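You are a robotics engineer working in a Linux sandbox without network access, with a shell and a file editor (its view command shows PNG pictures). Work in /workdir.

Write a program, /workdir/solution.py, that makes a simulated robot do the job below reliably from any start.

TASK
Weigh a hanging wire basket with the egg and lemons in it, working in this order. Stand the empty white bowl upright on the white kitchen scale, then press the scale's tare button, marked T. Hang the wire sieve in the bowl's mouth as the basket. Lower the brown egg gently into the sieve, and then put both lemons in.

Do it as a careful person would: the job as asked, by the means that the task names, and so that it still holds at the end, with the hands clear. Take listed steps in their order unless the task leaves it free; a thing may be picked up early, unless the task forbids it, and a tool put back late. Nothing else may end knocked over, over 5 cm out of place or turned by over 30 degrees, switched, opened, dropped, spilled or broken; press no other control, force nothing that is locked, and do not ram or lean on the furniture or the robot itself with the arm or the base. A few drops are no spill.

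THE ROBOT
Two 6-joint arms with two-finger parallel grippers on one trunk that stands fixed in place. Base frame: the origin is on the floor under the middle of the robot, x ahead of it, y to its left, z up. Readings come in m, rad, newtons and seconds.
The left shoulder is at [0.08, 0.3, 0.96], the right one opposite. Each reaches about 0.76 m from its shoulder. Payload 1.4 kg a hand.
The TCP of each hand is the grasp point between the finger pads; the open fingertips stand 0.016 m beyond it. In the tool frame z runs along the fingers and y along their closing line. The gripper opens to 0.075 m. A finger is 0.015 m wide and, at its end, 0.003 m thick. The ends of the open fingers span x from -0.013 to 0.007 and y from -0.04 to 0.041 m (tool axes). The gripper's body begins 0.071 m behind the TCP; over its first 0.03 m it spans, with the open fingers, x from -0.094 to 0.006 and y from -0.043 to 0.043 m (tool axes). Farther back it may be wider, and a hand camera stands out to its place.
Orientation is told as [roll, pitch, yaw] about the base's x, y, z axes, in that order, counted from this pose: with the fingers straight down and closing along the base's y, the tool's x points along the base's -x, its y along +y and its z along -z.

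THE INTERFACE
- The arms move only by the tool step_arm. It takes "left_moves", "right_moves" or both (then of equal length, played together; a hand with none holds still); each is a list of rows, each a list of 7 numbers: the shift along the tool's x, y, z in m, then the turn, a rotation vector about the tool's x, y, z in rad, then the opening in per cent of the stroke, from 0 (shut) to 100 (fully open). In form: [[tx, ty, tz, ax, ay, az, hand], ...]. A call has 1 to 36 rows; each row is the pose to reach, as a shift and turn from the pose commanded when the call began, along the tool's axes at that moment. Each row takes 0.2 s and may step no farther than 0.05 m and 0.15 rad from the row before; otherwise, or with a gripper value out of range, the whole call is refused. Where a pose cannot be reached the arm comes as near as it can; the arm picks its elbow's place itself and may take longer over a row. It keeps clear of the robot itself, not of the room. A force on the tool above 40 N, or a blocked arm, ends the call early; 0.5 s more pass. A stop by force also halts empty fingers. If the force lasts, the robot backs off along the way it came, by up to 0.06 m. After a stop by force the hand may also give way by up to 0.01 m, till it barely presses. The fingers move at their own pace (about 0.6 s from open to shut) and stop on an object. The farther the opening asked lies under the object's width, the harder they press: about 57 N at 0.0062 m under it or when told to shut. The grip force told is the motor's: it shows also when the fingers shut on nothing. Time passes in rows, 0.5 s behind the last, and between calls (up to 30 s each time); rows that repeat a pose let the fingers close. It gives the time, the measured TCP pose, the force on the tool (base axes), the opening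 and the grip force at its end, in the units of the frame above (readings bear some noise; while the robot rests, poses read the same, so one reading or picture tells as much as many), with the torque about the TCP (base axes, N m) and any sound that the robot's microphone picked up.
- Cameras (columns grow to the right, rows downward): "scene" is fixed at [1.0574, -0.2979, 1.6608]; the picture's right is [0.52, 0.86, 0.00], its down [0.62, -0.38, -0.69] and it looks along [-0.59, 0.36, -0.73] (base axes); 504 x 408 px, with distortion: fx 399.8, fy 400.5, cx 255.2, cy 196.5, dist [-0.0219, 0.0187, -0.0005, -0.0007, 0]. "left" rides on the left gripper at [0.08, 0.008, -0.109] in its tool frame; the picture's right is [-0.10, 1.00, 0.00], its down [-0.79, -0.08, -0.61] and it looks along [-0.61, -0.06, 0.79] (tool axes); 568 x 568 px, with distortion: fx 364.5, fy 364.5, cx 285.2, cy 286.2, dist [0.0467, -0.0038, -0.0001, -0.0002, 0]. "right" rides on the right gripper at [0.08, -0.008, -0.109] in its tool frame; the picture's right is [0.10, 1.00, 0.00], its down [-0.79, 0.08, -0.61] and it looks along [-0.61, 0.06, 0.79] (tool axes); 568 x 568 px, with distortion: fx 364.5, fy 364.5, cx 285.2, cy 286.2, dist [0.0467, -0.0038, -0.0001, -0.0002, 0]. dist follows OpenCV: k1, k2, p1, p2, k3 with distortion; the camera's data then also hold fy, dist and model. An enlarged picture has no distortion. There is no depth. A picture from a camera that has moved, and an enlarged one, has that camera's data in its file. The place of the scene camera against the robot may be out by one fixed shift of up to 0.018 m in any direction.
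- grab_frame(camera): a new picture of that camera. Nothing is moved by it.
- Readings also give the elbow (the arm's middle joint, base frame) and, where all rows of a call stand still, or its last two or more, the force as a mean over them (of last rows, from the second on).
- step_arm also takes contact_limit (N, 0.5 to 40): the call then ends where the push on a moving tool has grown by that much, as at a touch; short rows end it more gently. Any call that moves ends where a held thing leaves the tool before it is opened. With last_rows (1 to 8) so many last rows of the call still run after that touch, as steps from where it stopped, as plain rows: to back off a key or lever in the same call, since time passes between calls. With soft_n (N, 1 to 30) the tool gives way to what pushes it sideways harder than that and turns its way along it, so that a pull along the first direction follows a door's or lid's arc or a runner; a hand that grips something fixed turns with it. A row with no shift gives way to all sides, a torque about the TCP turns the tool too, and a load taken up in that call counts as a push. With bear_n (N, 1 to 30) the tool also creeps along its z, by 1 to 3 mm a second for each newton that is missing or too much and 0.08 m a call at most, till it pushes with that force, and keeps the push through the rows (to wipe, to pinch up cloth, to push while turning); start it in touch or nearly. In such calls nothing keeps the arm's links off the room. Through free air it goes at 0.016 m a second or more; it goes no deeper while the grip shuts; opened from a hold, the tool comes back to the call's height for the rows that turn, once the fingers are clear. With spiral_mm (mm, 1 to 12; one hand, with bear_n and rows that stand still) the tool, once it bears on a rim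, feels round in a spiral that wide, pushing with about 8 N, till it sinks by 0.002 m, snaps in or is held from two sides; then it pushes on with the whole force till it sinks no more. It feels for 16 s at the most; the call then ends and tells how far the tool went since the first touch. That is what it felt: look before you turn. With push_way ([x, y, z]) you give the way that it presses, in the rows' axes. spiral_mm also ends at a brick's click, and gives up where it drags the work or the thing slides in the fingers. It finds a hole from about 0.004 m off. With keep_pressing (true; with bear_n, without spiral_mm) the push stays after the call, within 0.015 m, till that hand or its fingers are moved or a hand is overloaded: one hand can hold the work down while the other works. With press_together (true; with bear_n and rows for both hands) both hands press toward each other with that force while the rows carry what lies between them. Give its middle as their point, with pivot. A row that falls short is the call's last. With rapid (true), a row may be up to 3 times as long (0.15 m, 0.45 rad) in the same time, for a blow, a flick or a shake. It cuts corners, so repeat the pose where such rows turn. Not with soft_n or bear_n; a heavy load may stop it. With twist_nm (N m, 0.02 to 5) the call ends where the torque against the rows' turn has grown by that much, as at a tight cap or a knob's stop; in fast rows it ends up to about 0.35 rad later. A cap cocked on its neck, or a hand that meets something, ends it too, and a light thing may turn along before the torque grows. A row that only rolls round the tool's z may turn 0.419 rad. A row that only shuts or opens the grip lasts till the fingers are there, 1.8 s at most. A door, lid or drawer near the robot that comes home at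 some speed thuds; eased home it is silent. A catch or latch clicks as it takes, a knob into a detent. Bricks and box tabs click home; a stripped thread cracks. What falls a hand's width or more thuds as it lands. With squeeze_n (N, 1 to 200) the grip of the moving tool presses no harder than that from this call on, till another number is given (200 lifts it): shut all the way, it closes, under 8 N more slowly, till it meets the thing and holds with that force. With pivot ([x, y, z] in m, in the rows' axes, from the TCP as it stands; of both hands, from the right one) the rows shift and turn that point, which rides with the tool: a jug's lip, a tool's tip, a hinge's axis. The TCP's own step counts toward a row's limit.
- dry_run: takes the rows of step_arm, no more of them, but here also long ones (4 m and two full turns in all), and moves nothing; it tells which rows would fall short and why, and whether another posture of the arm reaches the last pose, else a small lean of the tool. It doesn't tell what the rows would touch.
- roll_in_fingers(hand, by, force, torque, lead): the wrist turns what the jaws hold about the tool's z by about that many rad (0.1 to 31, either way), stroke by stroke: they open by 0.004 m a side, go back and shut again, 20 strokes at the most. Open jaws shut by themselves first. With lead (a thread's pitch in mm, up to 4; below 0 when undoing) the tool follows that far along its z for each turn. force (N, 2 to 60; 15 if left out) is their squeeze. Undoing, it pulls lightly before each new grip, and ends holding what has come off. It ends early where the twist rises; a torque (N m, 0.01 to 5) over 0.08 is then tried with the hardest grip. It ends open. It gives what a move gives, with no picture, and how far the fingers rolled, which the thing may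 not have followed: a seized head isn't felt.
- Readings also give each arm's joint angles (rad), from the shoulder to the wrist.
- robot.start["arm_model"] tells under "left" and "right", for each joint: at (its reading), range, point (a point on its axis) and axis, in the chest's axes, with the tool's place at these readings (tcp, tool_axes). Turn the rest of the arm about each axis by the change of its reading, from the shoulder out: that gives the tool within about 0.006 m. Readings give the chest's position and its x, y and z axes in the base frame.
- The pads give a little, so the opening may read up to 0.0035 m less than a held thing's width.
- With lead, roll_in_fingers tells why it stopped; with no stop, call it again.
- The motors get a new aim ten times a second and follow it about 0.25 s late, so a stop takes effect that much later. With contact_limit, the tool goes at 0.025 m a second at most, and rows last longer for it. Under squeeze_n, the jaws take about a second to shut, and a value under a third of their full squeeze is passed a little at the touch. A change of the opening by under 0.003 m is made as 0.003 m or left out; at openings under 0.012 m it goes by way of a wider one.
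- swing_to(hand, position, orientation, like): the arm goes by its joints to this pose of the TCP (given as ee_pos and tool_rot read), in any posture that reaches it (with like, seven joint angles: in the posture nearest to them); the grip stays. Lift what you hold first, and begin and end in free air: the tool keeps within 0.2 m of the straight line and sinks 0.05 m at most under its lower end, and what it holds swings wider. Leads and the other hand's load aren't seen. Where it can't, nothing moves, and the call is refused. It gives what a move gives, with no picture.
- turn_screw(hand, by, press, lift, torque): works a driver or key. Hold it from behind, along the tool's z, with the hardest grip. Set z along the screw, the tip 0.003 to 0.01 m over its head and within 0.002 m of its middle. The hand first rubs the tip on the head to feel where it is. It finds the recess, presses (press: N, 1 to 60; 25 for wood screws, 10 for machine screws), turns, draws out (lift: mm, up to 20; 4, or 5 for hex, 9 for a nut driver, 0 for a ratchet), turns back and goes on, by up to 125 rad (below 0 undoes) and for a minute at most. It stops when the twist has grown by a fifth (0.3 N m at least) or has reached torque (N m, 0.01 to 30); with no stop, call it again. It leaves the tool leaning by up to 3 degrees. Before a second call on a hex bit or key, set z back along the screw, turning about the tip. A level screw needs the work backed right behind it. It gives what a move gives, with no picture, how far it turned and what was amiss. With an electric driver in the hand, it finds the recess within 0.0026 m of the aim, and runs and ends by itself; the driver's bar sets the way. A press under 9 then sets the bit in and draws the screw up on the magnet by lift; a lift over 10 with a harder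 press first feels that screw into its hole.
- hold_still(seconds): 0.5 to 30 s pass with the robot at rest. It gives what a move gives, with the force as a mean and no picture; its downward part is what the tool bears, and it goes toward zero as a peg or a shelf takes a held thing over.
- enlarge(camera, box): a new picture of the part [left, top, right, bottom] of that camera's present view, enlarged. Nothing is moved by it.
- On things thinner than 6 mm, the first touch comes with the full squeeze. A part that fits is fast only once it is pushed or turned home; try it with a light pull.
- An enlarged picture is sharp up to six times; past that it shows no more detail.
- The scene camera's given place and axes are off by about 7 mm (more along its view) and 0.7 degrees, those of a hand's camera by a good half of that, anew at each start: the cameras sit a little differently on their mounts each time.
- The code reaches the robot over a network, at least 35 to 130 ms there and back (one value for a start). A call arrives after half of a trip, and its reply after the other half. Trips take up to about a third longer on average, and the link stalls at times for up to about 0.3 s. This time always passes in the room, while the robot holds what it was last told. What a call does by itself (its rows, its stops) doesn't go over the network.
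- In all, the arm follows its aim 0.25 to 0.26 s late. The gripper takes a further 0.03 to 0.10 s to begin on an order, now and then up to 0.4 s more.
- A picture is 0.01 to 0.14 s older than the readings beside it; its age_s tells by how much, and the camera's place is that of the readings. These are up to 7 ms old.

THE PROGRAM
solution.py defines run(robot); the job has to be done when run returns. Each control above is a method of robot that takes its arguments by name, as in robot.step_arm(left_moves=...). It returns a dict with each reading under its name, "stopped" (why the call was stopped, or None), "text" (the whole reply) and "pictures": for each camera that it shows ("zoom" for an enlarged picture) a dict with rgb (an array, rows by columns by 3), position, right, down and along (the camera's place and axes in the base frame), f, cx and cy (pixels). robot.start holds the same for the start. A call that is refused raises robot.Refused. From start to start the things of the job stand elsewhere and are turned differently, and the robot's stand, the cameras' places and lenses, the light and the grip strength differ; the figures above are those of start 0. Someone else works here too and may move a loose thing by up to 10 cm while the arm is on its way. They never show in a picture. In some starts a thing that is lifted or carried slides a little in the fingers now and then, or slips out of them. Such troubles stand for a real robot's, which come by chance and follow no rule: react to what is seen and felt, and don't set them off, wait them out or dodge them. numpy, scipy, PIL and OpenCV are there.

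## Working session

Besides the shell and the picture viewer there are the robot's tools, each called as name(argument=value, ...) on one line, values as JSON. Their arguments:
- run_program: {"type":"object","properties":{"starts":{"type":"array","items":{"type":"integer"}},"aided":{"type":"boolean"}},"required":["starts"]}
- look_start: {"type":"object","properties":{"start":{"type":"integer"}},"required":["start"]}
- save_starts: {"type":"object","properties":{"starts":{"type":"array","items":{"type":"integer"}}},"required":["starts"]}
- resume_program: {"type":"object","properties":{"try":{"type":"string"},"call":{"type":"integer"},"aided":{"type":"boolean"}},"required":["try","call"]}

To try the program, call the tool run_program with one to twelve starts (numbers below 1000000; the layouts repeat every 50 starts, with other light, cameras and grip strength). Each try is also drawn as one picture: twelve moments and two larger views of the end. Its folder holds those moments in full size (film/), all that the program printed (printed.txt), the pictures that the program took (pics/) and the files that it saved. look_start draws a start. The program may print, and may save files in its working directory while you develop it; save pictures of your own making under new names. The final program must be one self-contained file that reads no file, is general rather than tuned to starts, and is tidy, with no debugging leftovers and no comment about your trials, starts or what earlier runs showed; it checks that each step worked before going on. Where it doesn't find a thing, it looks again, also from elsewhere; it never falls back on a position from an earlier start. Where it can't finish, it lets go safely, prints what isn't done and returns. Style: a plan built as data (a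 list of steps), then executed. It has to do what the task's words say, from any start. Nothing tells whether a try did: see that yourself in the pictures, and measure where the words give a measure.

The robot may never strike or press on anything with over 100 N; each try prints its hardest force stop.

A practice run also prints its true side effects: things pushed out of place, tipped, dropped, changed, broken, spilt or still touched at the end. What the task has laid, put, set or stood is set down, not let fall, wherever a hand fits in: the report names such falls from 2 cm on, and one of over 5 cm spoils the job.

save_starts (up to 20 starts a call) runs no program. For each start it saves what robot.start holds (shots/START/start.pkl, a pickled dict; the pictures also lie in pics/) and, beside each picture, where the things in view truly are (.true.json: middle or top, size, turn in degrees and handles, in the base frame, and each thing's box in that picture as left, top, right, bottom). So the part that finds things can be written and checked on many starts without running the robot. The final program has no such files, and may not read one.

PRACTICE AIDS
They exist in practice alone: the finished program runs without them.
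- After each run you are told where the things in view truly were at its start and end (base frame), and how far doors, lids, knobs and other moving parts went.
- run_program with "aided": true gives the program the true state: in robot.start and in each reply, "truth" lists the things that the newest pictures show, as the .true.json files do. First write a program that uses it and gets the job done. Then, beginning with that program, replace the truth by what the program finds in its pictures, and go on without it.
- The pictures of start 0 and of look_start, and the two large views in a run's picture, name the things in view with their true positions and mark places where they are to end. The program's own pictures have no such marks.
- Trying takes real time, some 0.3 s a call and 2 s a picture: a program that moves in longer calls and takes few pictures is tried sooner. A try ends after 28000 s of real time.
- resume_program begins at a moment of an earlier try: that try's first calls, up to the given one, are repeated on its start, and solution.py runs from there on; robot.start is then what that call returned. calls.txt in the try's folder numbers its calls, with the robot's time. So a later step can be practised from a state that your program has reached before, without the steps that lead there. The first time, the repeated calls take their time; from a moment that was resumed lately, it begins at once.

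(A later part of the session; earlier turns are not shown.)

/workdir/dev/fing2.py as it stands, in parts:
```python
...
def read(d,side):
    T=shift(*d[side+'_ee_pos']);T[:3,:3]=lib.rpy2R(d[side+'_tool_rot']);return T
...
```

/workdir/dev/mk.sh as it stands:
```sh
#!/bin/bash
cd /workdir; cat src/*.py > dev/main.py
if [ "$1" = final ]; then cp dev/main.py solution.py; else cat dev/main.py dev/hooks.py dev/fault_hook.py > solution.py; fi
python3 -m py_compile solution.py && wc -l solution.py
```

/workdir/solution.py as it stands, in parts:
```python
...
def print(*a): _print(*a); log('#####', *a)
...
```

```bash
cd /workdir && cat src/f_planner.py src/g_arm.py
```

```text
# ---------------------------------------------------------------- planning

FAULT = 1000                                    # the cost of a pose that is out of reach or collides
CLUTTER = COUNTER + 0.13                        # other things may stand this high, away from the known ones


def lack(value, wanted, unit):
    """The cost of a value that falls short."""
    return (np.maximum(wanted - value, 0) / unit) ** 2


def best_of(cost, ranges, rounds=16, count=160, first=None):
    """The values within ranges that cost least, and their cost, by differential evolution."""
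    random, (low, high) = np.random.default_rng(0), np.transpose(ranges)
    samples = random.uniform(low, high, (5 * count, len(low)))
    if first is not None:
        samples[0] = first
    kept, costs = samples[:0], np.zeros(0)
    for _ in range(rounds):
        kept, costs = np.r_[kept, samples], np.r_[costs, cost(*samples.T)]
        order = np.argsort(costs)[:count // 8]
        kept, costs = kept[order], costs[order]
        one, two, three = kept[random.integers(len(kept), size=(3, count))]
        jitter = random.normal(size=one.shape) * (high - low) * random.choice((0.003, 0.02, 0.1), (count, 1))
        samples = np.clip(one + 0.6 * (two - three) + jitter * (random.random(one.shape) < 0.5), low, high)
    return kept[0], costs[0]


def between(start, end, share):
    """A pose part of the way from one to another nearby."""
    pose = start + share * (end - start)
    pose[..., :3, :3] /= norm(pose[..., :3, :3], axis=-2, keepdims=True)
    return pose


def heading_to(side, point):
    return np.arctan2(*(point - arm_base(side))[1::-1])


def drawn_back(tool, length):
    return tool @ shift(z=-length)


class Room:
    """The obstacles as they stand now, as one arm has to mind them."""

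    def __init__(self, world, side):
        self.side, self.offset = side, world.offset(side)
        self.poses = {name: world.pose(name) for name in world.poses if not world.holders[name]}
        self.has_strays = bool(world.origins.keys() - world.poses.keys())       # these may lie on top of others
        self.open_ground = [(pose @ shift(along), radius)
                            for name, pose in (*self.poses.items(), *world.origins.items())
                            for along, radius in THINGS[name].free]

    def clearances(self, pose, body, without=()):
        """How far a body at each of these poses is from the worktop's clutter, and from each thing."""
        points, radii = place(np.float32(pose), np.float32(body[:, :3])), np.float32(body[:, 3])

        def aside(thing):
            return np.hypot(points[..., 0] - np.float32(thing[0, 3]), points[..., 1] - np.float32(thing[1, 3]))

        outside = np.full(points.shape[:-1], np.inf)
        for middle, radius in self.open_ground:
            outside = np.minimum(outside, aside(middle) - radius)
        gaps = [points[..., 2] - np.interp(outside, (0, 0.04), (COUNTER, CLUTTER))]
        for name, thing in self.poses.items():
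            if name not in without:
                close = aside(thing) < THINGS[name].size * 1.4 + 0.06
                gaps.append(np.full(close.shape, 0.1))
                gaps[-1][close] = THINGS[name].distance(place(np.float32(inverse(thing)), points[close]))
        return np.array([(distances - radii).min(-1) for distances in gaps])

    def clearance(self, pose, body, without=()):
        return self.clearances(pose, body, without).min(0)

    def crowding(self, pose, body, wanted=0.012, without=()):
        clear = self.clearance(pose, body, without)
        return lack(clear, wanted, 0.004) + lack(clear, 0.005, 0.0015) + FAULT * (clear < 0.001) * (1 - 50 * clear)

    def strain(self, pose):
        """The cost of reaching these tool poses."""
        joints, stretch = joints_for(self.side, pose)
        joints = joints - self.offset
        spare = np.minimum(joints - JOINT_LOW, JOINT_HIGH - joints)[..., (0, 1, 3, 4, 5)].min(-1)
        beyond = np.maximum(0.005 - stretch, 0) * 50 + np.maximum(0.04 - spare, 0) * 5
        return lack(stretch, 0.025, 0.01) + lack(spare, 0.2, 0.1) + FAULT * (beyond > 0) * (1 + beyond)

    def path(self, start, end, hand, load=None):
        """Joint angles on a way that arches over whatever is between. A load is (pose in the tool, shape)."""
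        share, tested = np.linspace(0, 1, 41)[:, None], np.r_[1, 2:39:2, 39]
        arch, skew = np.sin(np.pi * share), np.sin(2 * np.pi * share)

        def ways(*bends):
            bends = np.transpose(bends)[..., None, :]
            return start + share * (end - start) + arch * bends[..., :6] + skew * bends[..., 6:]

        def clearances(tools):
            clear = self.clearances(tools, hand)
            return np.concatenate([clear, self.clearances(tools @ load[0], load[1].body)]) if load else clear

        ends = tool_at(self.side, np.array([start, end]))
        first, last = clearances(ends).T[:, :, None, None]
        run = share[tested, 0] * norm(gap(*ends) * spread_of(1, 1, 0.15, 0.15))

        def margin(slope, most):
            """Each clearance may begin and end as small as it is at the way's ends."""
            return np.minimum(np.minimum(first + slope * run, last + slope * run[::-1]), most)

        def cost(*bends):
            joints = ways(*bends)[..., tested, :]
            tools = tool_at(self.side, joints)
            clear = clearances(tools)
            total = (lack(clear, margin(0.4, 0.04), 0.006) + FAULT * (clear < margin(0.1, 0.014) - 0.004)).sum(0)
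            total += lack(np.minimum(joints - JOINT_LOW, JOINT_HIGH - joints).min(-1), 0.05, 0.01)
            total += lack(joints[..., 2], 0.3, 0.05) + lack(tools[..., 0, 3], 0.2, 0.02)
            if load and not isinstance(load[1], Fruit):
                total += lack(-tilt_of(tools @ load[0]), -20 * DEG, 5 * DEG)
            return total.sum(-1) + 10 * np.square(bends).sum(0)

        bends = np.zeros(12)
        if cost(*bends[:, None]) > 0.5:
            bends, price = best_of(cost, [(-0.7, 0.7)] * 6 + [(-0.25, 0.25)] * 6, 18, 64, first=bends)
            if price > FAULT:
                raise Setback("no free way for the arm")
        return ways(*bends)

    def viewpoint(self, point, rolls):
        """A tool pose, high above everything, from which the hand's camera looks down on a point."""
        hand, height = hand_body(STROKE), CLUTTER + (0.07 if self.has_strays else 0.02)

        def tool(turn, tilt, roll, far):
            aim = pointing(heading_to(self.side, point) + turn, tilt) @ spin(Z, roll)
            return shift(*point) @ aim @ shift(0.36 * far - 0.08, 0, 0.11 - far)

        def cost(turn, tilt, roll, far):
            pose = tool(turn, tilt, roll, far)
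            lowest = place(pose, hand[:, :3])[..., 2].min(-1)
            slant = np.pi - tilt_of(pose @ spin(Y, -0.35))
            return (self.strain(pose) + self.crowding(pose, hand, 0.04) + lack(lowest, height, 0.005)
                    + (far / 0.2) ** 2 + 6 * slant ** 2 + 2 * turn ** 2)

        return tool(*best_of(cost, [(-0.6, 0.6), (0, 1.3), rolls, (0.28, 0.5)], 8, 80)[0])


Grasp = namedtuple("Grasp", "tool price values handling")
Delivery = namedtuple("Delivery", "over down price values")
Press = namedtuple("Press", "tool price")


class Handling:
    """How a kind of thing is gripped, and how it is brought onto its support.

    grasp and delivery turn batches of values, taken from their ranges, into tool poses and a cost.
    """
    perch, rise = 0.0, 0.03
    unloading = 0.6                             # the share of the arm's sag that is taken back before letting go

    def hover(self, grasp):
        """Where the hand stops to look before it goes in."""
        return moved(drawn_back(grasp, 0.07), self.perch * UP)

    def corrected(self, down, goal, held):
        """The set-down pose that brings a thing to its goal as it sits in the fingers now."""
        return goal @ inverse(held) if self.keeps_stance else moved(down, (goal - down @ held)[:3, 3])

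    def taking(self, room, name, values):
        pose = room.poses[name]
        grasp, cost = self.grasp(pose, *values)
        hand, hover = hand_body(self.opening), self.hover(grasp)
        cost = cost + room.strain(grasp) + room.strain(hover) + room.strain(moved(grasp, self.rise * UP))
        cost += (norm(grasp[..., :3, 3] - arm_base(room.side), axis=-1) / 0.22) ** 2
        cost += room.crowding(grasp, hand, 0.008) + room.crowding(drawn_back(grasp, 0.02), hand, 0.008)
        return grasp, cost + room.crowding(hover, hand)

    def giving(self, room, name, held, values):
        over, down, cost = self.delivery(room, name, held, *values)
        hand = hand_body(self.released(name))
        cost = cost + room.strain(over) + room.strain(down)
        for tool in (over, between(over, down, 0.5), down):
            cost += room.crowding(tool, hand, without=[name])
        return over, down, cost

    def plan_grasp(self, room, name, earlier=None):
        """The best grasp from which the thing can also be set down; if there is an earlier one, like that."""
        count = len(self.grasp_ranges)

        def cost(*values):
            grasp, total = self.taking(room, name, values[:count])
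            if earlier:
                total += 2 * norm(grasp - earlier.tool, axis=(-1, -2))
            if self.keeps_stance:
                total += self.giving(room, name, inverse(grasp) @ room.poses[name], values[count:])[2]
            return total

        ranges = self.grasp_ranges + self.delivery_ranges * self.keeps_stance
        values, price = best_of(cost, ranges, first=earlier and earlier.values)
        grasp = self.grasp(room.poses[name], *values[:count])[0]
        if not self.keeps_stance and not earlier and price < FAULT:
            price += self.plan_delivery(room, name, inverse(grasp) @ room.poses[name]).price
        return Grasp(grasp, price, values, self)

    def plan_delivery(self, room, name, held, earlier=None):
        """The tool's best poses over the support and at the set-down; if there are earlier ones, like those."""
        def cost(*values):
            over, _, total = self.giving(room, name, held, values)
            return total + 3 * norm(over - earlier.over, axis=(-1, -2)) if earlier else total

        rounds = 5 * len(self.delivery_ranges) + 3
        values = best_of(cost, self.delivery_ranges, rounds, first=earlier and earlier.values)[0]
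        return Delivery(*self.giving(room, name, held, values), values)

    def landings(self, poses):
        """How the thing may lie if it has fallen onto its support."""
        return [self.seat(poses)]

    def is_seated(self, poses, name):
        """Whether the thing rests on its support as it should."""
        offset = (poses[name] - self.seat(poses))[:3, 3]
        across, up, tilt = self.tolerances
        return norm(offset[:2]) < across and abs(offset[2]) < up and tilt_of(poses[name]) <= tilt


class BowlHandling(Handling):
    """The bowl is pinched by its rim and stood on the scale's pan; on a distant scale, a little toward the robot."""
    support, keeps_stance = "scale", True
    opening, squeeze, widths, perch = 0.044, 200, (0.002, 0.017), 0.07
    tolerances, landing = (0.036, 0.007, 6 * DEG), spread_of(0.1, 0.001, 0.5 * DEG, BOWL.turn)
    grasp_ranges = [(-np.pi, np.pi), (-0.3, 1.1), (-1, 1)]
    delivery_ranges = [(-np.pi, np.pi), (-0.016, 0.016), (-0.012, 0.012), (-0.15, 0.15)]

    def released(self, name):
        return 0.03

    def seat(self, poses):
        return poses["scale"] @ SCALE.pan

    def grasp(self, pose, around, tilt, way):
        wall = pose @ spin(Z, around) @ shift(0.0698, 0, 0.054) @ spin(Y, 14 * DEG)
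        return wall @ pointing(np.sign(way) * np.pi / 2, tilt), 2 * tilt ** 2

    def delivery(self, room, name, held, turn, x, y, lean):
        level = self.seat(room.poses) @ shift(x, y, 0.032 * np.abs(lean)) @ spin(Z, turn)
        goal = level @ moved(inverse(held), -inverse(held)[..., :3, 3]) @ spin(Y, lean) @ moved(held, -held[..., :3, 3])
        down = goal @ inverse(held)
        cost = (x ** 2 + y ** 2) / 0.008 ** 2 + lack(0.55 - goal[..., 0, 3], 0, 0.014) + (lean / 0.015) ** 2
        cost += room.crowding(moved(goal, 0.005 * UP), BOWL.body, without=[name, "scale"])
        return moved(down, 0.02 * UP), down, cost


class SieveHandling(Handling):
    """The sieve is pinched across its handle and hung in the bowl's mouth."""
    support, keeps_stance = "bowl", True
    opening, squeeze, widths = 0.052, 200, (0.002, 0.034)
    tolerances, landing = (0.025, 0.015, 18 * DEG), spread_of(0.06, 0.005, 6 * DEG, SIEVE.turn)
    grasp_ranges = [(-0.2, -0.125), (-0.3, 1.1)]
    delivery_ranges = [(-np.pi, np.pi), (-0.2, 0.05), (-0.45, 0.0)]
    hanging = 0.036                             # the height of its bottom over the bowl's foot
    swivel = 0.072                              # and of the point about which it turns there, over its bottom

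    def released(self, name):
        return 0.05

    def seat(self, poses):
        return moved(poses["bowl"], self.hanging * UP)

    def swivelled(self, poses, turn):
        return shift(*self.seat(poses)[:3, 3] + self.swivel * UP) @ turn @ shift(z=-self.swivel)

    def landings(self, poses):
        tips = np.r_[[(0, 0, 0)], ring(15 * DEG, count=7)[:-1], ring(29 * DEG, count=13)[:-1]]
        return self.swivelled(poses, spin(Y, tips[:, 0]) @ spin(X, tips[:, 1]))

    def grasp(self, pose, along, tilt):
        grasp = pose @ shift(along, 0, SIEVE.height) @ pointing(0, tilt) @ shift(0.005, 0, 0.007)
        return grasp, ((along + 0.14) / 0.02) ** 2 + (tilt - 0.5) ** 2 * 4

    def delivery(self, room, name, held, turn, lean, more_lean):
        goal, raised = (self.swivelled(room.poses, spin(Z, turn) @ spin(Y, lean + more)) for more in (0, more_lean))
        cost = 6 * turn ** 2 + (lean / 0.03) ** 2 + (more_lean / 0.2) ** 2
        for other, pose in room.poses.items():
            if isinstance(THINGS[other], Fruit):
                above = shift(*pose[:2, 3], self.seat(room.poses)[2, 3] + SIEVE.height)
                cost = cost + lack(SIEVE.distance((inverse(goal) @ above)[..., :3, 3]), 0.08, 0.02)
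        return moved(raised, 0.11 * UP) @ inverse(held), goal @ inverse(held), cost


class SieveRimHandling(SieveHandling):
    """Where its handle is hard to get at, the sieve is pinched by its rim."""
    grasp_ranges, perch = BowlHandling.grasp_ranges, BowlHandling.perch
    reluctance = 12                             # the cost of not taking it by the handle

    def grasp(self, pose, around, tilt, way):
        wall = pose @ spin(Z, around) @ shift(0.081, 0, 0.069) @ spin(Y, 19 * DEG)
        return wall @ pointing(np.sign(way) * np.pi / 2, tilt), 2 * tilt ** 2 + self.reluctance


class FruitHandling(Handling):
    """An egg or a lemon is gripped across its width, and let go low in the basket, leaving room for the next."""
    support, keeps_stance = "sieve", False
    opening, unloading = STROKE, 0.3
    tolerances, landing = (0.07, 0.06, np.pi), spread_of(0.03, 0.006, 20 * DEG, Fruit.turn)
    grasp_ranges = [(-1, 1), (-0.3, 0.3), (-0.7, 0.7), (-0.9, 1.1), (-0.003, 0.008)]
    delivery_ranges = [(-0.05, 0.05), (-0.05, 0.05), (0.022, 0.12), (-0.7, 0.7), (0.1, 1.25), (-0.8, 0.8),
                       (-0.01, 0.07), (-0.1, 0.45)]

    def __init__(self, shape, squeeze, care=500, sparing=0.0):
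        self.shape, self.squeeze = shape, squeeze
        self.care = care                        # the cost of each metre of height at which it is let go
        self.sparing = sparing                  # the height that it may give for each metre off the basket's middle
        self.widths = (2 * shape.radius - 0.011, 2 * shape.radius + 0.009)

    def released(self, name):
        return 2 * self.shape.radius + 0.008

    def seat(self, poses):
        return poses["sieve"] @ shift(z=self.shape.radius + 0.008)

    def grasp(self, pose, way, skew, bank, tilt, depth):
        axis = shift(*pose[:3, 3]) @ spin(Z, yaw_of(pose) + np.pi * (way < 0) + skew)
        grasp = axis @ spin(X, bank) @ pointing(0, tilt) @ shift(0.005 - 0.3 * depth, 0, -depth)
        return grasp, (skew / 0.1) ** 2 + (bank / 0.3) ** 2 + 4 * (tilt - 0.35) ** 2 + ((depth + 0.003) / 0.008) ** 2

    def delivery(self, room, name, held, x, y, z, turn, tilt, roll, back, more_tilt):
        sieve = room.poses["sieve"]
        heading = heading_to(room.side, sieve[:3, 3]) + turn
        middle, grip = (sieve @ shift(x, y, z))[..., :3, 3], spin(Z, roll) @ shift(*-held[:3, 3])
        down = moved(pointing(heading, tilt) @ grip, middle)
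        high = np.maximum(sieve[2, 3] + SIEVE.height + self.shape.size + 0.005 - middle[..., 2], 0.03)
        way = np.stack([-back * np.cos(heading), -back * np.sin(heading), high], -1)
        over = moved(pointing(heading, tilt + more_tilt) @ grip, middle + way)
        cost = self.care * (z - self.sparing * np.hypot(x, y)) + lack(-z, -0.07, 0.005) + 2 * more_tilt ** 2 + roll ** 2
        for share, wanted in ((0, 0.015), (0.25, 0.012), (0.5, 0.008), (0.75, 0.004), (1, 0.002)):
            clear = room.clearance(between(over, down, share) @ held, self.shape.body, [name])
            cost = cost + lack(clear, wanted, wanted / 3)
        return over, down, cost


HANDLING = {"bowl": BowlHandling(), "sieve": SieveHandling(),
            "egg": FruitHandling(EGG, squeeze=12, care=1500, sparing=0.3),
            "first lemon": FruitHandling(LEMON, squeeze=25), "second lemon": FruitHandling(LEMON, squeeze=25)}
SECOND_CHOICE = {"sieve": SieveRimHandling()}


def choose_grasp(room, name):
    """The cheapest of all the ways to grip a thing."""
    grasps = [handling.plan_grasp(room, name) for handling in (HANDLING[name], SECOND_CHOICE.get(name)) if handling]
    return min(grasps, key=lambda grasp: grasp.price)


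def plan_press(room):
    """The pose of the shut hand with its lowest corner on the tare button, and its cost."""
    button, hand = (room.poses["scale"] @ SCALE.button)[:3, 3], hand_body(0)

    def tool(turn, tilt):
        return shift(*button) @ pointing(heading_to(room.side, button) + turn, tilt) @ shift(-0.005, 0, -0.016)

    def cost(turn, tilt):
        pose = tool(turn, tilt)
        return (room.strain(moved(pose, 0.02 * UP)) + room.strain(drawn_back(pose, 0.07)) + turn ** 2 + 3 * tilt ** 2
                + room.crowding(moved(pose, 0.012 * UP), hand) + room.crowding(pose, hand, without=["scale"])
                + room.crowding(drawn_back(pose, 0.07), hand_body(STROKE)))

    values, price = best_of(cost, [(-0.8, 0.8), (0.2, 1.0)], 8, 80)
    return Press(tool(*values), price)


# ---------------------------------------------------------------- moving

FREE, CARRYING, CLOSE = 0.04, 0.028, 0.012      # the longest step of a row


class Arm:
    """One arm. Each move is asked for as a step from where the arm has got to, so that its lag drops out."""

    def __init__(self, robot, world, side):
        self.robot, self.world, self.side = robot, world, side
        self.opening = STROKE
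        self.parked = False
        self.heard = ""                         # during the last call

    @property
    def tool(self):
        return self.world.tool(self.side)

    @property
    def load(self):
        """The name of what the hand holds."""
        return next((name for name, holder in self.world.holders.items() if holder == self.side), None)

    @property
    def is_free(self):
        """Whether the hand is empty, open and above everything."""
        return not self.load and self.opening == STROKE and self.tool[2, 3] > CLUTTER

    def play(self, steps, openings, **options):
        """One call of step_arm."""
        per_cent = np.clip(100 * openings / STROKE, 0, 100)
        rows = np.c_[steps[:, :3, 3], Rotation.from_matrix(steps[:, :3, :3]).as_rotvec(), per_cent]
        try:
            reply = self.robot.step_arm(**{self.side + "_moves": rows.tolist()}, **options)
        except self.robot.Refused as refusal:
            raise Setback(f"a move of the {self.side} arm was refused: {refusal}") from None
        self.world.note(reply)
        self.opening, self.parked = openings[-1], False
        self.heard = str(reply.get("heard", ""))
        if reply["stopped"]:
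            if "left the tool" in reply["stopped"]:
                self.world.forget(self.load)
            raise Setback(f"the {self.side} arm stopped: {reply['stopped']}")

    def follow(self, way, pace):
        """Go along a list of true joint angles, easing in and out."""
        way = way - self.world.offset(self.side)
        steps = np.diff(tool_at(self.side, way), axis=0)
        lengths = np.maximum(norm(steps[:, :3, 3], axis=1) / pace, norm(steps[:, :3, :3], axis=(1, 2)) / 0.19)
        run = np.r_[0, np.cumsum(lengths + 1e-9)]
        count = int(1.35 * run[-1]) + 1
        share = np.arange(count + 1) / count
        marks = run[-1] * (share - 0.33 * np.sin(2 * np.pi * share) / (2 * np.pi))
        tools = tool_at(self.side, np.transpose([np.interp(marks, run, column) for column in way.T]))
        for first in range(0, count, 36):
            steps = inverse(tools[first]) @ tools[first + 1:first + 37]
            self.play(steps, np.full(len(steps), self.opening))

    def slide(self, goal, pace=CLOSE):
        """Go straight to a pose."""
        start = self.tool
        line = np.array([nudged(start, share * gap(goal, start)) for share in np.linspace(0, 1, 9)])
        self.follow(joints_for(self.side, line)[0], pace)

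    def settle(self, goal, tolerance=0.0015, tries=4):
        """Go straight to a pose, and on until the readings agree with it."""
        for _ in range(tries):
            miss = gap(goal, self.tool)
            if norm(miss[:3]) < tolerance and norm(miss[3:]) < 10 * tolerance:
                break
            self.slide(goal)

    def travel(self, goal):
        """Go to a pose by a way that is clear of everything."""
        load = self.load and (self.world.poses[self.load], THINGS[self.load])
        way = Room(self.world, self.side).path(self.world.joints(self.side), joints_for(self.side, goal)[0],
                                               hand_body(self.world.openings[self.side]), load)
        self.follow(way, CARRYING if load else FREE)

    def set_fingers(self, opening, rows=3, **options):
        openings = np.r_[np.linspace(self.opening, opening, rows + 1)[1:], opening]
        self.play(np.tile(np.eye(4), (rows + 1, 1, 1)), openings, **options)

    def rise(self, height):
        """Lift the hand until no part of it is below a height, drawing it in or leaning it as the arm needs."""
        goal = moved(self.tool, UP * max(height - place(self.tool, hand_body(STROKE)[:, :3])[:, 2].min(), 0))
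        outward, sideways = spin(Z, heading_to(self.side, goal[:3, 3]))[:3, :2].T
        for _ in range(20):
            joints, stretch = joints_for(self.side, goal)
            cramped = joints[3] > JOINT_HIGH[3] - 0.12
            goal = nudged(goal, np.r_[-0.005 * outward * (stretch < 0.012), -2 * DEG * sideways * cramped])
        if not is_near(goal, self.tool, 0.003, 1):
            self.slide(goal, CARRYING)

    def park(self, eye, swings=(20, 45, 70, 95)):
        """Fold the arm up at the side, at the swing where it hides least of the worktop from an eye."""
        if self.parked:
            return
        middle, span = np.r_[WORK_MIDDLE, COUNTER], np.r_[WORK_SPAN, 0] * 0.8
        sights = eye + np.linspace(0, 1, 25)[:, None, None] * (block(middle - span, middle + span, (6, 9, 1)) - eye)

        def posture(swing):
            return np.array([swing * DEG * SIDES[self.side], -0.45, 1.55, 1.4, 0, 0])

        def hidden(swing):
            spots = np.array([frame[:3, 3] for frame in links(self.side, posture(swing))[1:]])
            spots = np.r_[spots, (spots[1:] + spots[:-1]) / 2]
            return (norm(sights[:, :, None] - spots, axis=-1).min((0, 2)) < 0.09).sum() + swing / 30

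        self.travel(tool_at(self.side, posture(min(swings, key=hidden))))
        self.parked = True
```

```bash
cd /workdir && cat src/h_job.py
```

```text
# ---------------------------------------------------------------- the job

IN_HAND = np.array([0.005, 0.002, 0.005, 3 * DEG, 7 * DEG, 3 * DEG])    # how a thing may shift in the fingers
ANY_ROLL, SIDE_ROLLS = (-1.6, 1.6), ((-1.6, -0.5), (0.5, 1.6))         # of a hand that looks down


class Job:
    """The robot's skills for this job, and the tests of whether each part of it holds."""

    def __init__(self, robot):
        self.world = World(robot.start)
        self.eyes = Eyes(robot, self.world)
        self.arms = {side: Arm(robot, self.world, side) for side in SIDES}
        self.random = np.random.default_rng(0)
        self.tared = self.finished = False
        self.alignments = Counter()             # the views that have told each arm's errors
        self.grips = {}                         # the tool's pose at which each thing was picked up
        self.sags = {}                          # how each thing's weight bent the arm, in the thing's frame

    # ---- knowing where things are

    def park(self, but=None):
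        for side, arm in self.arms.items():
            if side != but and not arm.load:
                arm.park(self.eyes.overview.told[:3, 3])

    def view_from_above(self, point, side=None, rolls=ANY_ROLL):
        side = side or min(SIDES, key=lambda side: norm(point - arm_base(side)))
        self.park(but=side)
        self.arms[side].travel(Room(self.world, side).viewpoint(point, rolls))
        return self.eyes.take(side)

    def view_of(self, name, rolls, side=None):
        return self.view_from_above((self.world.pose(name) @ THINGS[name].middle)[:3, 3], side, rolls)

    def carried_by(self, support):
        return [name for name in HANDLING if HANDLING[name].support == support and self.is_placed(name)]

    def lose(self, name):
        """Give up the place of a thing and of all that rests on it."""
        for other in self.carried_by(name):
            self.lose(other)
        self.world.forget(name)

    def check(self, name, hand_view=None, may_be_hidden=True):
        """Look at a thing again. One that is missing has to be searched for."""
        match = self.eyes.look(name, hand_view)
        if not (may_be_hidden if match is None else match > THINGS[name].fair):
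            self.lose(name)
            raise Setback(f"the {name} is not where it was")

    def is_covered(self, name):
        """Whether what belongs on a thing lies askew over it, so that its outline can't be made out."""
        return any(is_near(self.world.pose(other), self.world.pose(name), 0.1, np.inf)
                   for other in HANDLING if HANDLING[other].support == name and not self.is_placed(other))

    def review(self, *names):
        """With the arms out of the way, look again at these things and at all that still wait for their turn."""
        self.park()
        view = self.eyes.take("scene")
        for name in THINGS:
            wanted = name in names or name in HANDLING and not self.is_placed(name)
            if wanted and not self.is_covered(name) and not self.eyes.glance(name, view):
                self.check(name)

    def places(self, name):
        """Where a thing may be, each as a guess, a span around it and the spread of such a pose."""
        shape = THINGS[name]
        standing = shift(*WORK_MIDDLE, COUNTER) @ shape.stance
        places = [(standing, WORK_SPAN, spread_of(0.1, shape.slack, shape.wobble, shape.turn))]
        if name in self.grips:
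            fallen = spread_of(0.1, 0.015, 12 * DEG, shape.turn)
            places.append((moved(standing, 0.01 * UP), WORK_SPAN, fallen))
            if HANDLING[name].support in self.world.poses:
                places += [(pose, (0.07, 0.07), fallen) for pose in HANDLING[name].landings(self.world.poses)]
        return places

    def lookouts(self):
        """Views of the worktop: the scene camera's, then the hands' from several places, never twice the same."""
        self.park()
        yield self.eyes.take("scene")
        for spot in block((-0.45, -0.55, 0), (0.45, 0.55, 0), (2, 4, 1))[:, :2]:
            spot = WORK_MIDDLE + (spot + self.random.uniform(-0.15, 0.15, 2)) * WORK_SPAN
            yield self.view_from_above(np.r_[spot, COUNTER])

    def hints(self, view, name, count=4):
        """The likeliest places of a thing in a view, each as a pose and its spread."""
        sightings = [(sighting, spread) for guess, span, spread in self.places(name)
                     for sighting in self.eyes.search(view, name, guess, span, spread)]
        hints = []
        for sighting, spread in sorted(sightings, key=lambda pair: -pair[0].match):
            if not any(is_near(sighting.guess, pose, 0.05, np.inf) for pose, _ in hints):
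                hints.append((sighting.guess, spread))
        return hints[:count]

    def is_confirmed(self, name):
        """Follow up a hint with an enlarged picture and, if that leaves doubt, with a hand's pictures."""
        shape, eyes = THINGS[name], self.eyes
        match, pose = eyes.look(name), self.world.pose(name)
        if match is not None and match < shape.faint + 0.15:
            return False
        if (match or 0) > shape.sure + 0.08 and eyes.is_steep(eyes.overview, name, pose):
            return True
        for rolls in (ANY_ROLL, *SIDE_ROLLS):
            sighting = eyes.nearby(name, self.view_of(name, rolls))
            if not sighting or sighting.match < shape.fair:
                break
            seconded = (match or 0) > shape.sure and is_near(sighting.guess, pose, 0.05, np.inf)
            if sighting.shown > shape.whole and (seconded or sighting.match > shape.sure):
                eyes.accept(name, sighting)
                return True
            eyes.put(name, sighting.guess, self.world.spreads[name])
        return False

    def find(self, name):
        for view in self.lookouts():
            for guess, spread in self.hints(view, name):
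                self.eyes.put(name, guess, spread)
                if self.is_confirmed(name):
                    return
                self.world.forget(name)
        raise Setback(f"the {name} is nowhere to be seen")

    def survey(self):
        """Find what is missing."""
        for name in THINGS:
            if name not in self.world.poses:
                self.find(name)
                if name in self.grips:
                    for rolls in SIDE_ROLLS:
                        self.check(name, self.view_of(name, rolls))

    def knows_all(self):
        return len(self.world.poses) == len(THINGS)

    def calibrate(self, side):
        """Let a hand look at the scale from several sides, which tells the errors of its arm."""
        for roll in (-1.1, 0, 1.1, 0.55, -0.55):
            view = self.view_of("scale", (roll, roll), side)
            self.check("scale")
            if self.eyes.glance("scale", view):
                self.alignments[side] += 1
                for name in HANDLING:
                    self.eyes.glance(name, view)
            if self.is_calibrated(side):
                return

    def is_calibrated(self, side):
        return self.alignments[side] >= 3

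    # ---- moving things

    def cheapest(self, plan):
        """The arm that can do something best, with its plan; the other one is parked."""
        plans = {side: plan(Room(self.world, side)) for side in SIDES}
        side = min(plans, key=lambda side: plans[side].price)
        if plans[side].price > FAULT:
            raise Setback("neither arm can get there")
        self.park(but=side)
        return self.arms[side], plans[side]

    def close_in(self, arm, name, holds):
        """Take the tool through poses given in a thing's frame, checking at each that the thing has stayed."""
        for hold, tolerance in holds:
            before = self.world.pose(name)
            arm.settle(before @ hold, tolerance)
            self.check(name, self.eyes.take(arm.side))
            if not is_near(before, self.world.pose(name), 0.012, 20 * DEG):
                raise Setback(f"the {name} has moved")

    def reach_for(self, name):
        """Put the open fingers of the better arm around a thing, following it if it is moved meanwhile."""
        arm, grasp = self.cheapest(lambda room: choose_grasp(room, name))
        world, handling = self.world, grasp.handling
        arm.set_fingers(handling.opening)
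        for _ in range(4):
            arm.travel(handling.hover(grasp.tool))
            self.check(name, self.eyes.take(arm.side))
            grasp = handling.plan_grasp(Room(world, arm.side), name, grasp)
            if grasp.price < FAULT and is_near(handling.hover(grasp.tool), arm.tool, 0.02, 20 * DEG):
                hold = inverse(world.pose(name)) @ grasp.tool
                arm.settle(handling.hover(grasp.tool), 0.005, tries=1)
                self.close_in(arm, name, [(drawn_back(hold, 0.035), 0.003)])
                arm.slide(drawn_back(world.pose(name) @ hold, 0.012))
                self.close_in(arm, name, [(hold, 0.0015)])
                return arm
            if grasp.price > FAULT:
                break
        raise Setback(f"there is no free grip on the {name}")

    def pick_up(self, arm, name):
        world, handling = self.world, HANDLING[name]
        world.origins[name], self.grips[name], self.finished = world.pose(name), arm.tool, False
        arm.set_fingers(0, rows=8, squeeze_n=handling.squeeze)
        if not handling.widths[0] < world.openings[arm.side] < handling.widths[1]:
            raise Setback(f"the fingers have missed the {name}")
        self.eyes.put(name, world.pose(name), IN_HAND, arm.side)
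        self.tared &= name != "bowl"
        hold, lifted = inverse(world.poses[name]), moved(arm.tool, handling.rise * UP)
        arm.slide(lifted)
        self.sags[name] = both(world.pose(name)).T @ gap(arm.tool, lifted)
        arm.settle(lifted, 0.004, tries=1)
        self.check_hold(arm)
        if (inverse(world.poses[name]) - hold)[2, 3] > 0.008:
            raise Setback(f"the {name} has slid toward the fingertips")

    def check_hold(self, arm):
        """Make sure that a thing is still in the fingers, and measure how it sits there. Gives the hand's view."""
        name, view = arm.load, self.eyes.take(arm.side)
        if not HANDLING[name].widths[0] < self.world.openings[arm.side] < HANDLING[name].widths[1]:
            raise Setback(f"the {name} has slipped")
        self.eyes.put(name, self.world.pose(name), IN_HAND, arm.side)
        self.eyes.look(name, view)
        return view

    def carry(self, arm):
        """Bring a thing over its support, following that if it is moved meanwhile. Gives the delivery."""
        world, name, plan = self.world, arm.load, None
        handling = HANDLING[name]
        for _ in range(4):
            earlier, plan = plan, handling.plan_delivery(Room(world, arm.side), name, world.poses[name], plan)
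            if plan.price > FAULT:
                break
            if earlier and is_near(plan.over, arm.tool, 0.02, 15 * DEG):
                return plan
            arm.travel(plan.over)
            view = self.check_hold(arm)
            self.check(handling.support, view)
            for other in self.carried_by(handling.support):
                self.eyes.look(other, view)
        raise Setback(f"there is no free way to the {handling.support}")

    def lower(self, arm, over, down):
        """Bring a held thing down, minding how it sits in the fingers just before it lands."""
        name = arm.load
        goal = down @ self.world.poses[name]
        arm.settle(over, 0.004, tries=2)
        arm.slide(between(over, down, 0.7))
        self.check_hold(arm)
        arm.settle(moved(HANDLING[name].corrected(down, goal, self.world.poses[name]), 0.001 * UP), 0.002, tries=2)

    def let_go(self, arm, over):
        """Hand a thing's weight over to what is under it, open the fingers and draw the hand out."""
        name, pose = arm.load, self.world.pose(arm.load)
        handling = HANDLING[name]
        arm.slide(nudged(moved(arm.tool, -0.001 * UP), handling.unloading * both(pose) @ self.sags[name]))
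        self.eyes.put(name, pose, handling.landing)
        arm.opening = self.world.openings[arm.side]
        arm.set_fingers(handling.released(name), rows=6)
        arm.slide(drawn_back(arm.tool, 0.06) if handling.keeps_stance else over)
        arm.rise(CLUTTER + 0.02)
        arm.set_fingers(STROKE)

    def inspect(self, arm, name):
        """See from above where a thing has come to rest, and where it has pushed its neighbours."""
        world, handling = self.world, HANDLING[name]
        seat = handling.seat(world.poses)
        view = self.view_from_above(seat[:3, 3] + 0.02 * UP, arm.side)
        if not handling.keeps_stance:
            self.check(handling.support, view)
            self.eyes.put(name, moved(world.pose(name), UP * (seat - world.pose(name))[2, 3]), handling.landing)
        self.check(name, view, may_be_hidden=False)
        for other in self.carried_by(handling.support):
            if other != name:
                self.eyes.look(other, view)

    def put(self, name):
        """Move a thing onto its support, and see that it stays there."""
        self.review(HANDLING[name].support)
        if self.is_placed(name):
            return
        arm = self.reach_for(name)
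        self.pick_up(arm, name)
        plan = self.carry(arm)
        self.lower(arm, plan.over, plan.down)
        self.let_go(arm, plan.over)
        self.inspect(arm, name)

    def is_placed(self, name):
        resting = {other for other, holder in self.world.holders.items() if not holder}
        return {name, HANDLING[name].support} <= resting and HANDLING[name].is_seated(self.world.poses, name)

    # ---- the scale

    def tare(self):
        """Press the tare button until it clicks, and see that the display goes back to zero."""
        world, eyes = self.world, self.eyes
        self.review("scale", "bowl")
        if not self.is_placed("bowl"):
            return
        arm, press = self.cheapest(plan_press)
        hold = inverse(world.pose("scale")) @ press.tool
        arm.travel(drawn_back(press.tool, 0.07))
        arm.set_fingers(0, squeeze_n=20)
        self.close_in(arm, "scale", [(drawn_back(hold, 0.07), 0.01), (drawn_back(moved(hold, 0.02 * UP), 0.02), 0.004),
                                     (moved(hold, 0.02 * UP), 0.003)])
        ready = moved(world.pose("scale") @ hold, 0.006 * UP)
        arm.settle(ready)
        for depth in (0.01, *[0.005] * 8):
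            arm.slide(moved(arm.tool, -depth * UP))
            if "click" in arm.heard:
                break
        arm.settle(moved(ready, 0.02 * UP), 0.005, tries=3)
        arm.slide(drawn_back(arm.tool, 0.05))
        arm.set_fingers(STROKE)
        digits = eyes.digits(eyes.take(arm.side))
        arm.rise(CLUTTER + 0.02)
        if digits is None:
            digits = eyes.digits(self.view_from_above((world.pose("scale") @ SCALE.display)[:3, 3], arm.side, (0, 0)))
        if digits != 1:
            raise Setback("the display has not gone back to zero")
        self.tared = True

    def is_tared(self):
        return self.tared

    # ---- beginning, ending and getting out of trouble

    def clear_hand(self, arm):
        """Put back what a hand still holds, or else open it and draw it out from among the things."""
        world, name = self.world, arm.load
        if name and world.openings[arm.side] > 0.0015:
            down = HANDLING[name].corrected(self.grips[name], world.origins[name], world.poses[name])
            over = moved(down, HANDLING[name].rise * UP)
            arm.slide(moved(arm.tool, 0.02 * UP))
            arm.travel(over)
            arm.settle(down, 0.002, tries=2)
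            self.let_go(arm, over)
            world.forget(name)
        else:
            world.forget(name)
            arm.opening = world.openings[arm.side]
            arm.set_fingers(min(arm.opening + 0.02, STROKE))
            arm.slide(drawn_back(arm.tool, 0.04))
            arm.rise(CLUTTER + 0.02)
            arm.set_fingers(STROKE)

    def clear_hands(self):
        for arm in self.arms.values():
            if not arm.is_free:
                self.clear_hand(arm)

    def are_hands_free(self):
        return all(arm.is_free for arm in self.arms.values())

    def finish(self):
        self.review("sieve")
        self.finished = True

    def is_finished(self):
        return self.finished


Step = namedtuple("Step", "words tries do holds things")

PLAN = [
    Step("bring the empty hands above the things", 16, Job.clear_hands, Job.are_hands_free, ()),
    Step("find the things", 8, Job.survey, Job.knows_all, ()),
    Step("calibrate the left arm", 3, Job.calibrate, Job.is_calibrated, ("left",)),
    Step("calibrate the right arm", 3, Job.calibrate, Job.is_calibrated, ("right",)),
    Step("stand the bowl on the scale", 5, Job.put, Job.is_placed, ("bowl",)),
    Step("press the tare button", 5, Job.tare, Job.is_tared, ()),
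    Step("hang the sieve in the bowl", 5, Job.put, Job.is_placed, ("sieve",)),
    Step("lower the egg into the sieve", 5, Job.put, Job.is_placed, ("egg",)),
    Step("put the first lemon in", 5, Job.put, Job.is_placed, ("first lemon",)),
    Step("put the second lemon in", 5, Job.put, Job.is_placed, ("second lemon",)),
    Step("draw back and look the result over", 5, Job.finish, Job.is_finished, ()),
]


def run(robot):
    """Always do the first step of the plan that does not hold, until all hold or one has failed too often."""
    job, tried = Job(robot), Counter()
    while True:
        undone = [step for step in PLAN if not step.holds(job, *step.things)]
        if not undone or tried[undone[0]] == undone[0].tries:
            break
        step = undone[0]
        tried[step] += 1
        print(step.words)
        try:
            step.do(job, *step.things)
        except Setback as setback:
            print("setback:", setback)
    with suppress(Setback):
        job.clear_hands()
        job.park()
    print("not done: " + "; ".join(step.words for step in undone) if undone else "all done")
```

```bash
cd /workdir && dev/mk.sh final && cp solution.py dev/final_v2.py && python3 - <<'E'
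import ast,re,collections
s=open('/workdir/solution.py').read()
t=ast.parse(s)
names=set()
for n in ast.walk(t):
    if isinstance(n,(ast.FunctionDef,ast.ClassDef)): names.add(n.name)
    if isinstance(n,ast.Name) and isinstance(n.ctx,ast.Store): names.add(n.id)
    if isinstance(n,ast.Attribute) and isinstance(n.ctx,ast.Store): names.add(n.attr)
    if isinstance(n,ast.arg): names.add(n.arg)
    if isinstance(n,ast.alias): names.add(n.asname or n.name)
c=collections.Counter(re.findall(r'[A-Za-z_]\w*',s))
print([n for n in names if c[n]<2])
E
grep -n -i -E "truth|debug|open\(|pickle|start [0-9]|trial|run [0-9]" solution.py; python3 -m pyflakes solution.py 2>&1 | head; md5sum solution.py dev/final_v2.py
```

```text
1807 solution.py
[]
python3.13: No module named pyflakes
2b82bce4269fa615c2288c82f3c8bf15  solution.py
2b82bce4269fa615c2288c82f3c8bf15  dev/final_v2.py
```

```bash
cd /workdir && md5sum solution.py dev/final_v2.py && ls runs | tail -3
```

```text
2b82bce4269fa615c2288c82f3c8bf15  solution.py
2b82bce4269fa615c2288c82f3c8bf15  dev/final_v2.py
029_start525
029_start526
029_start529
```

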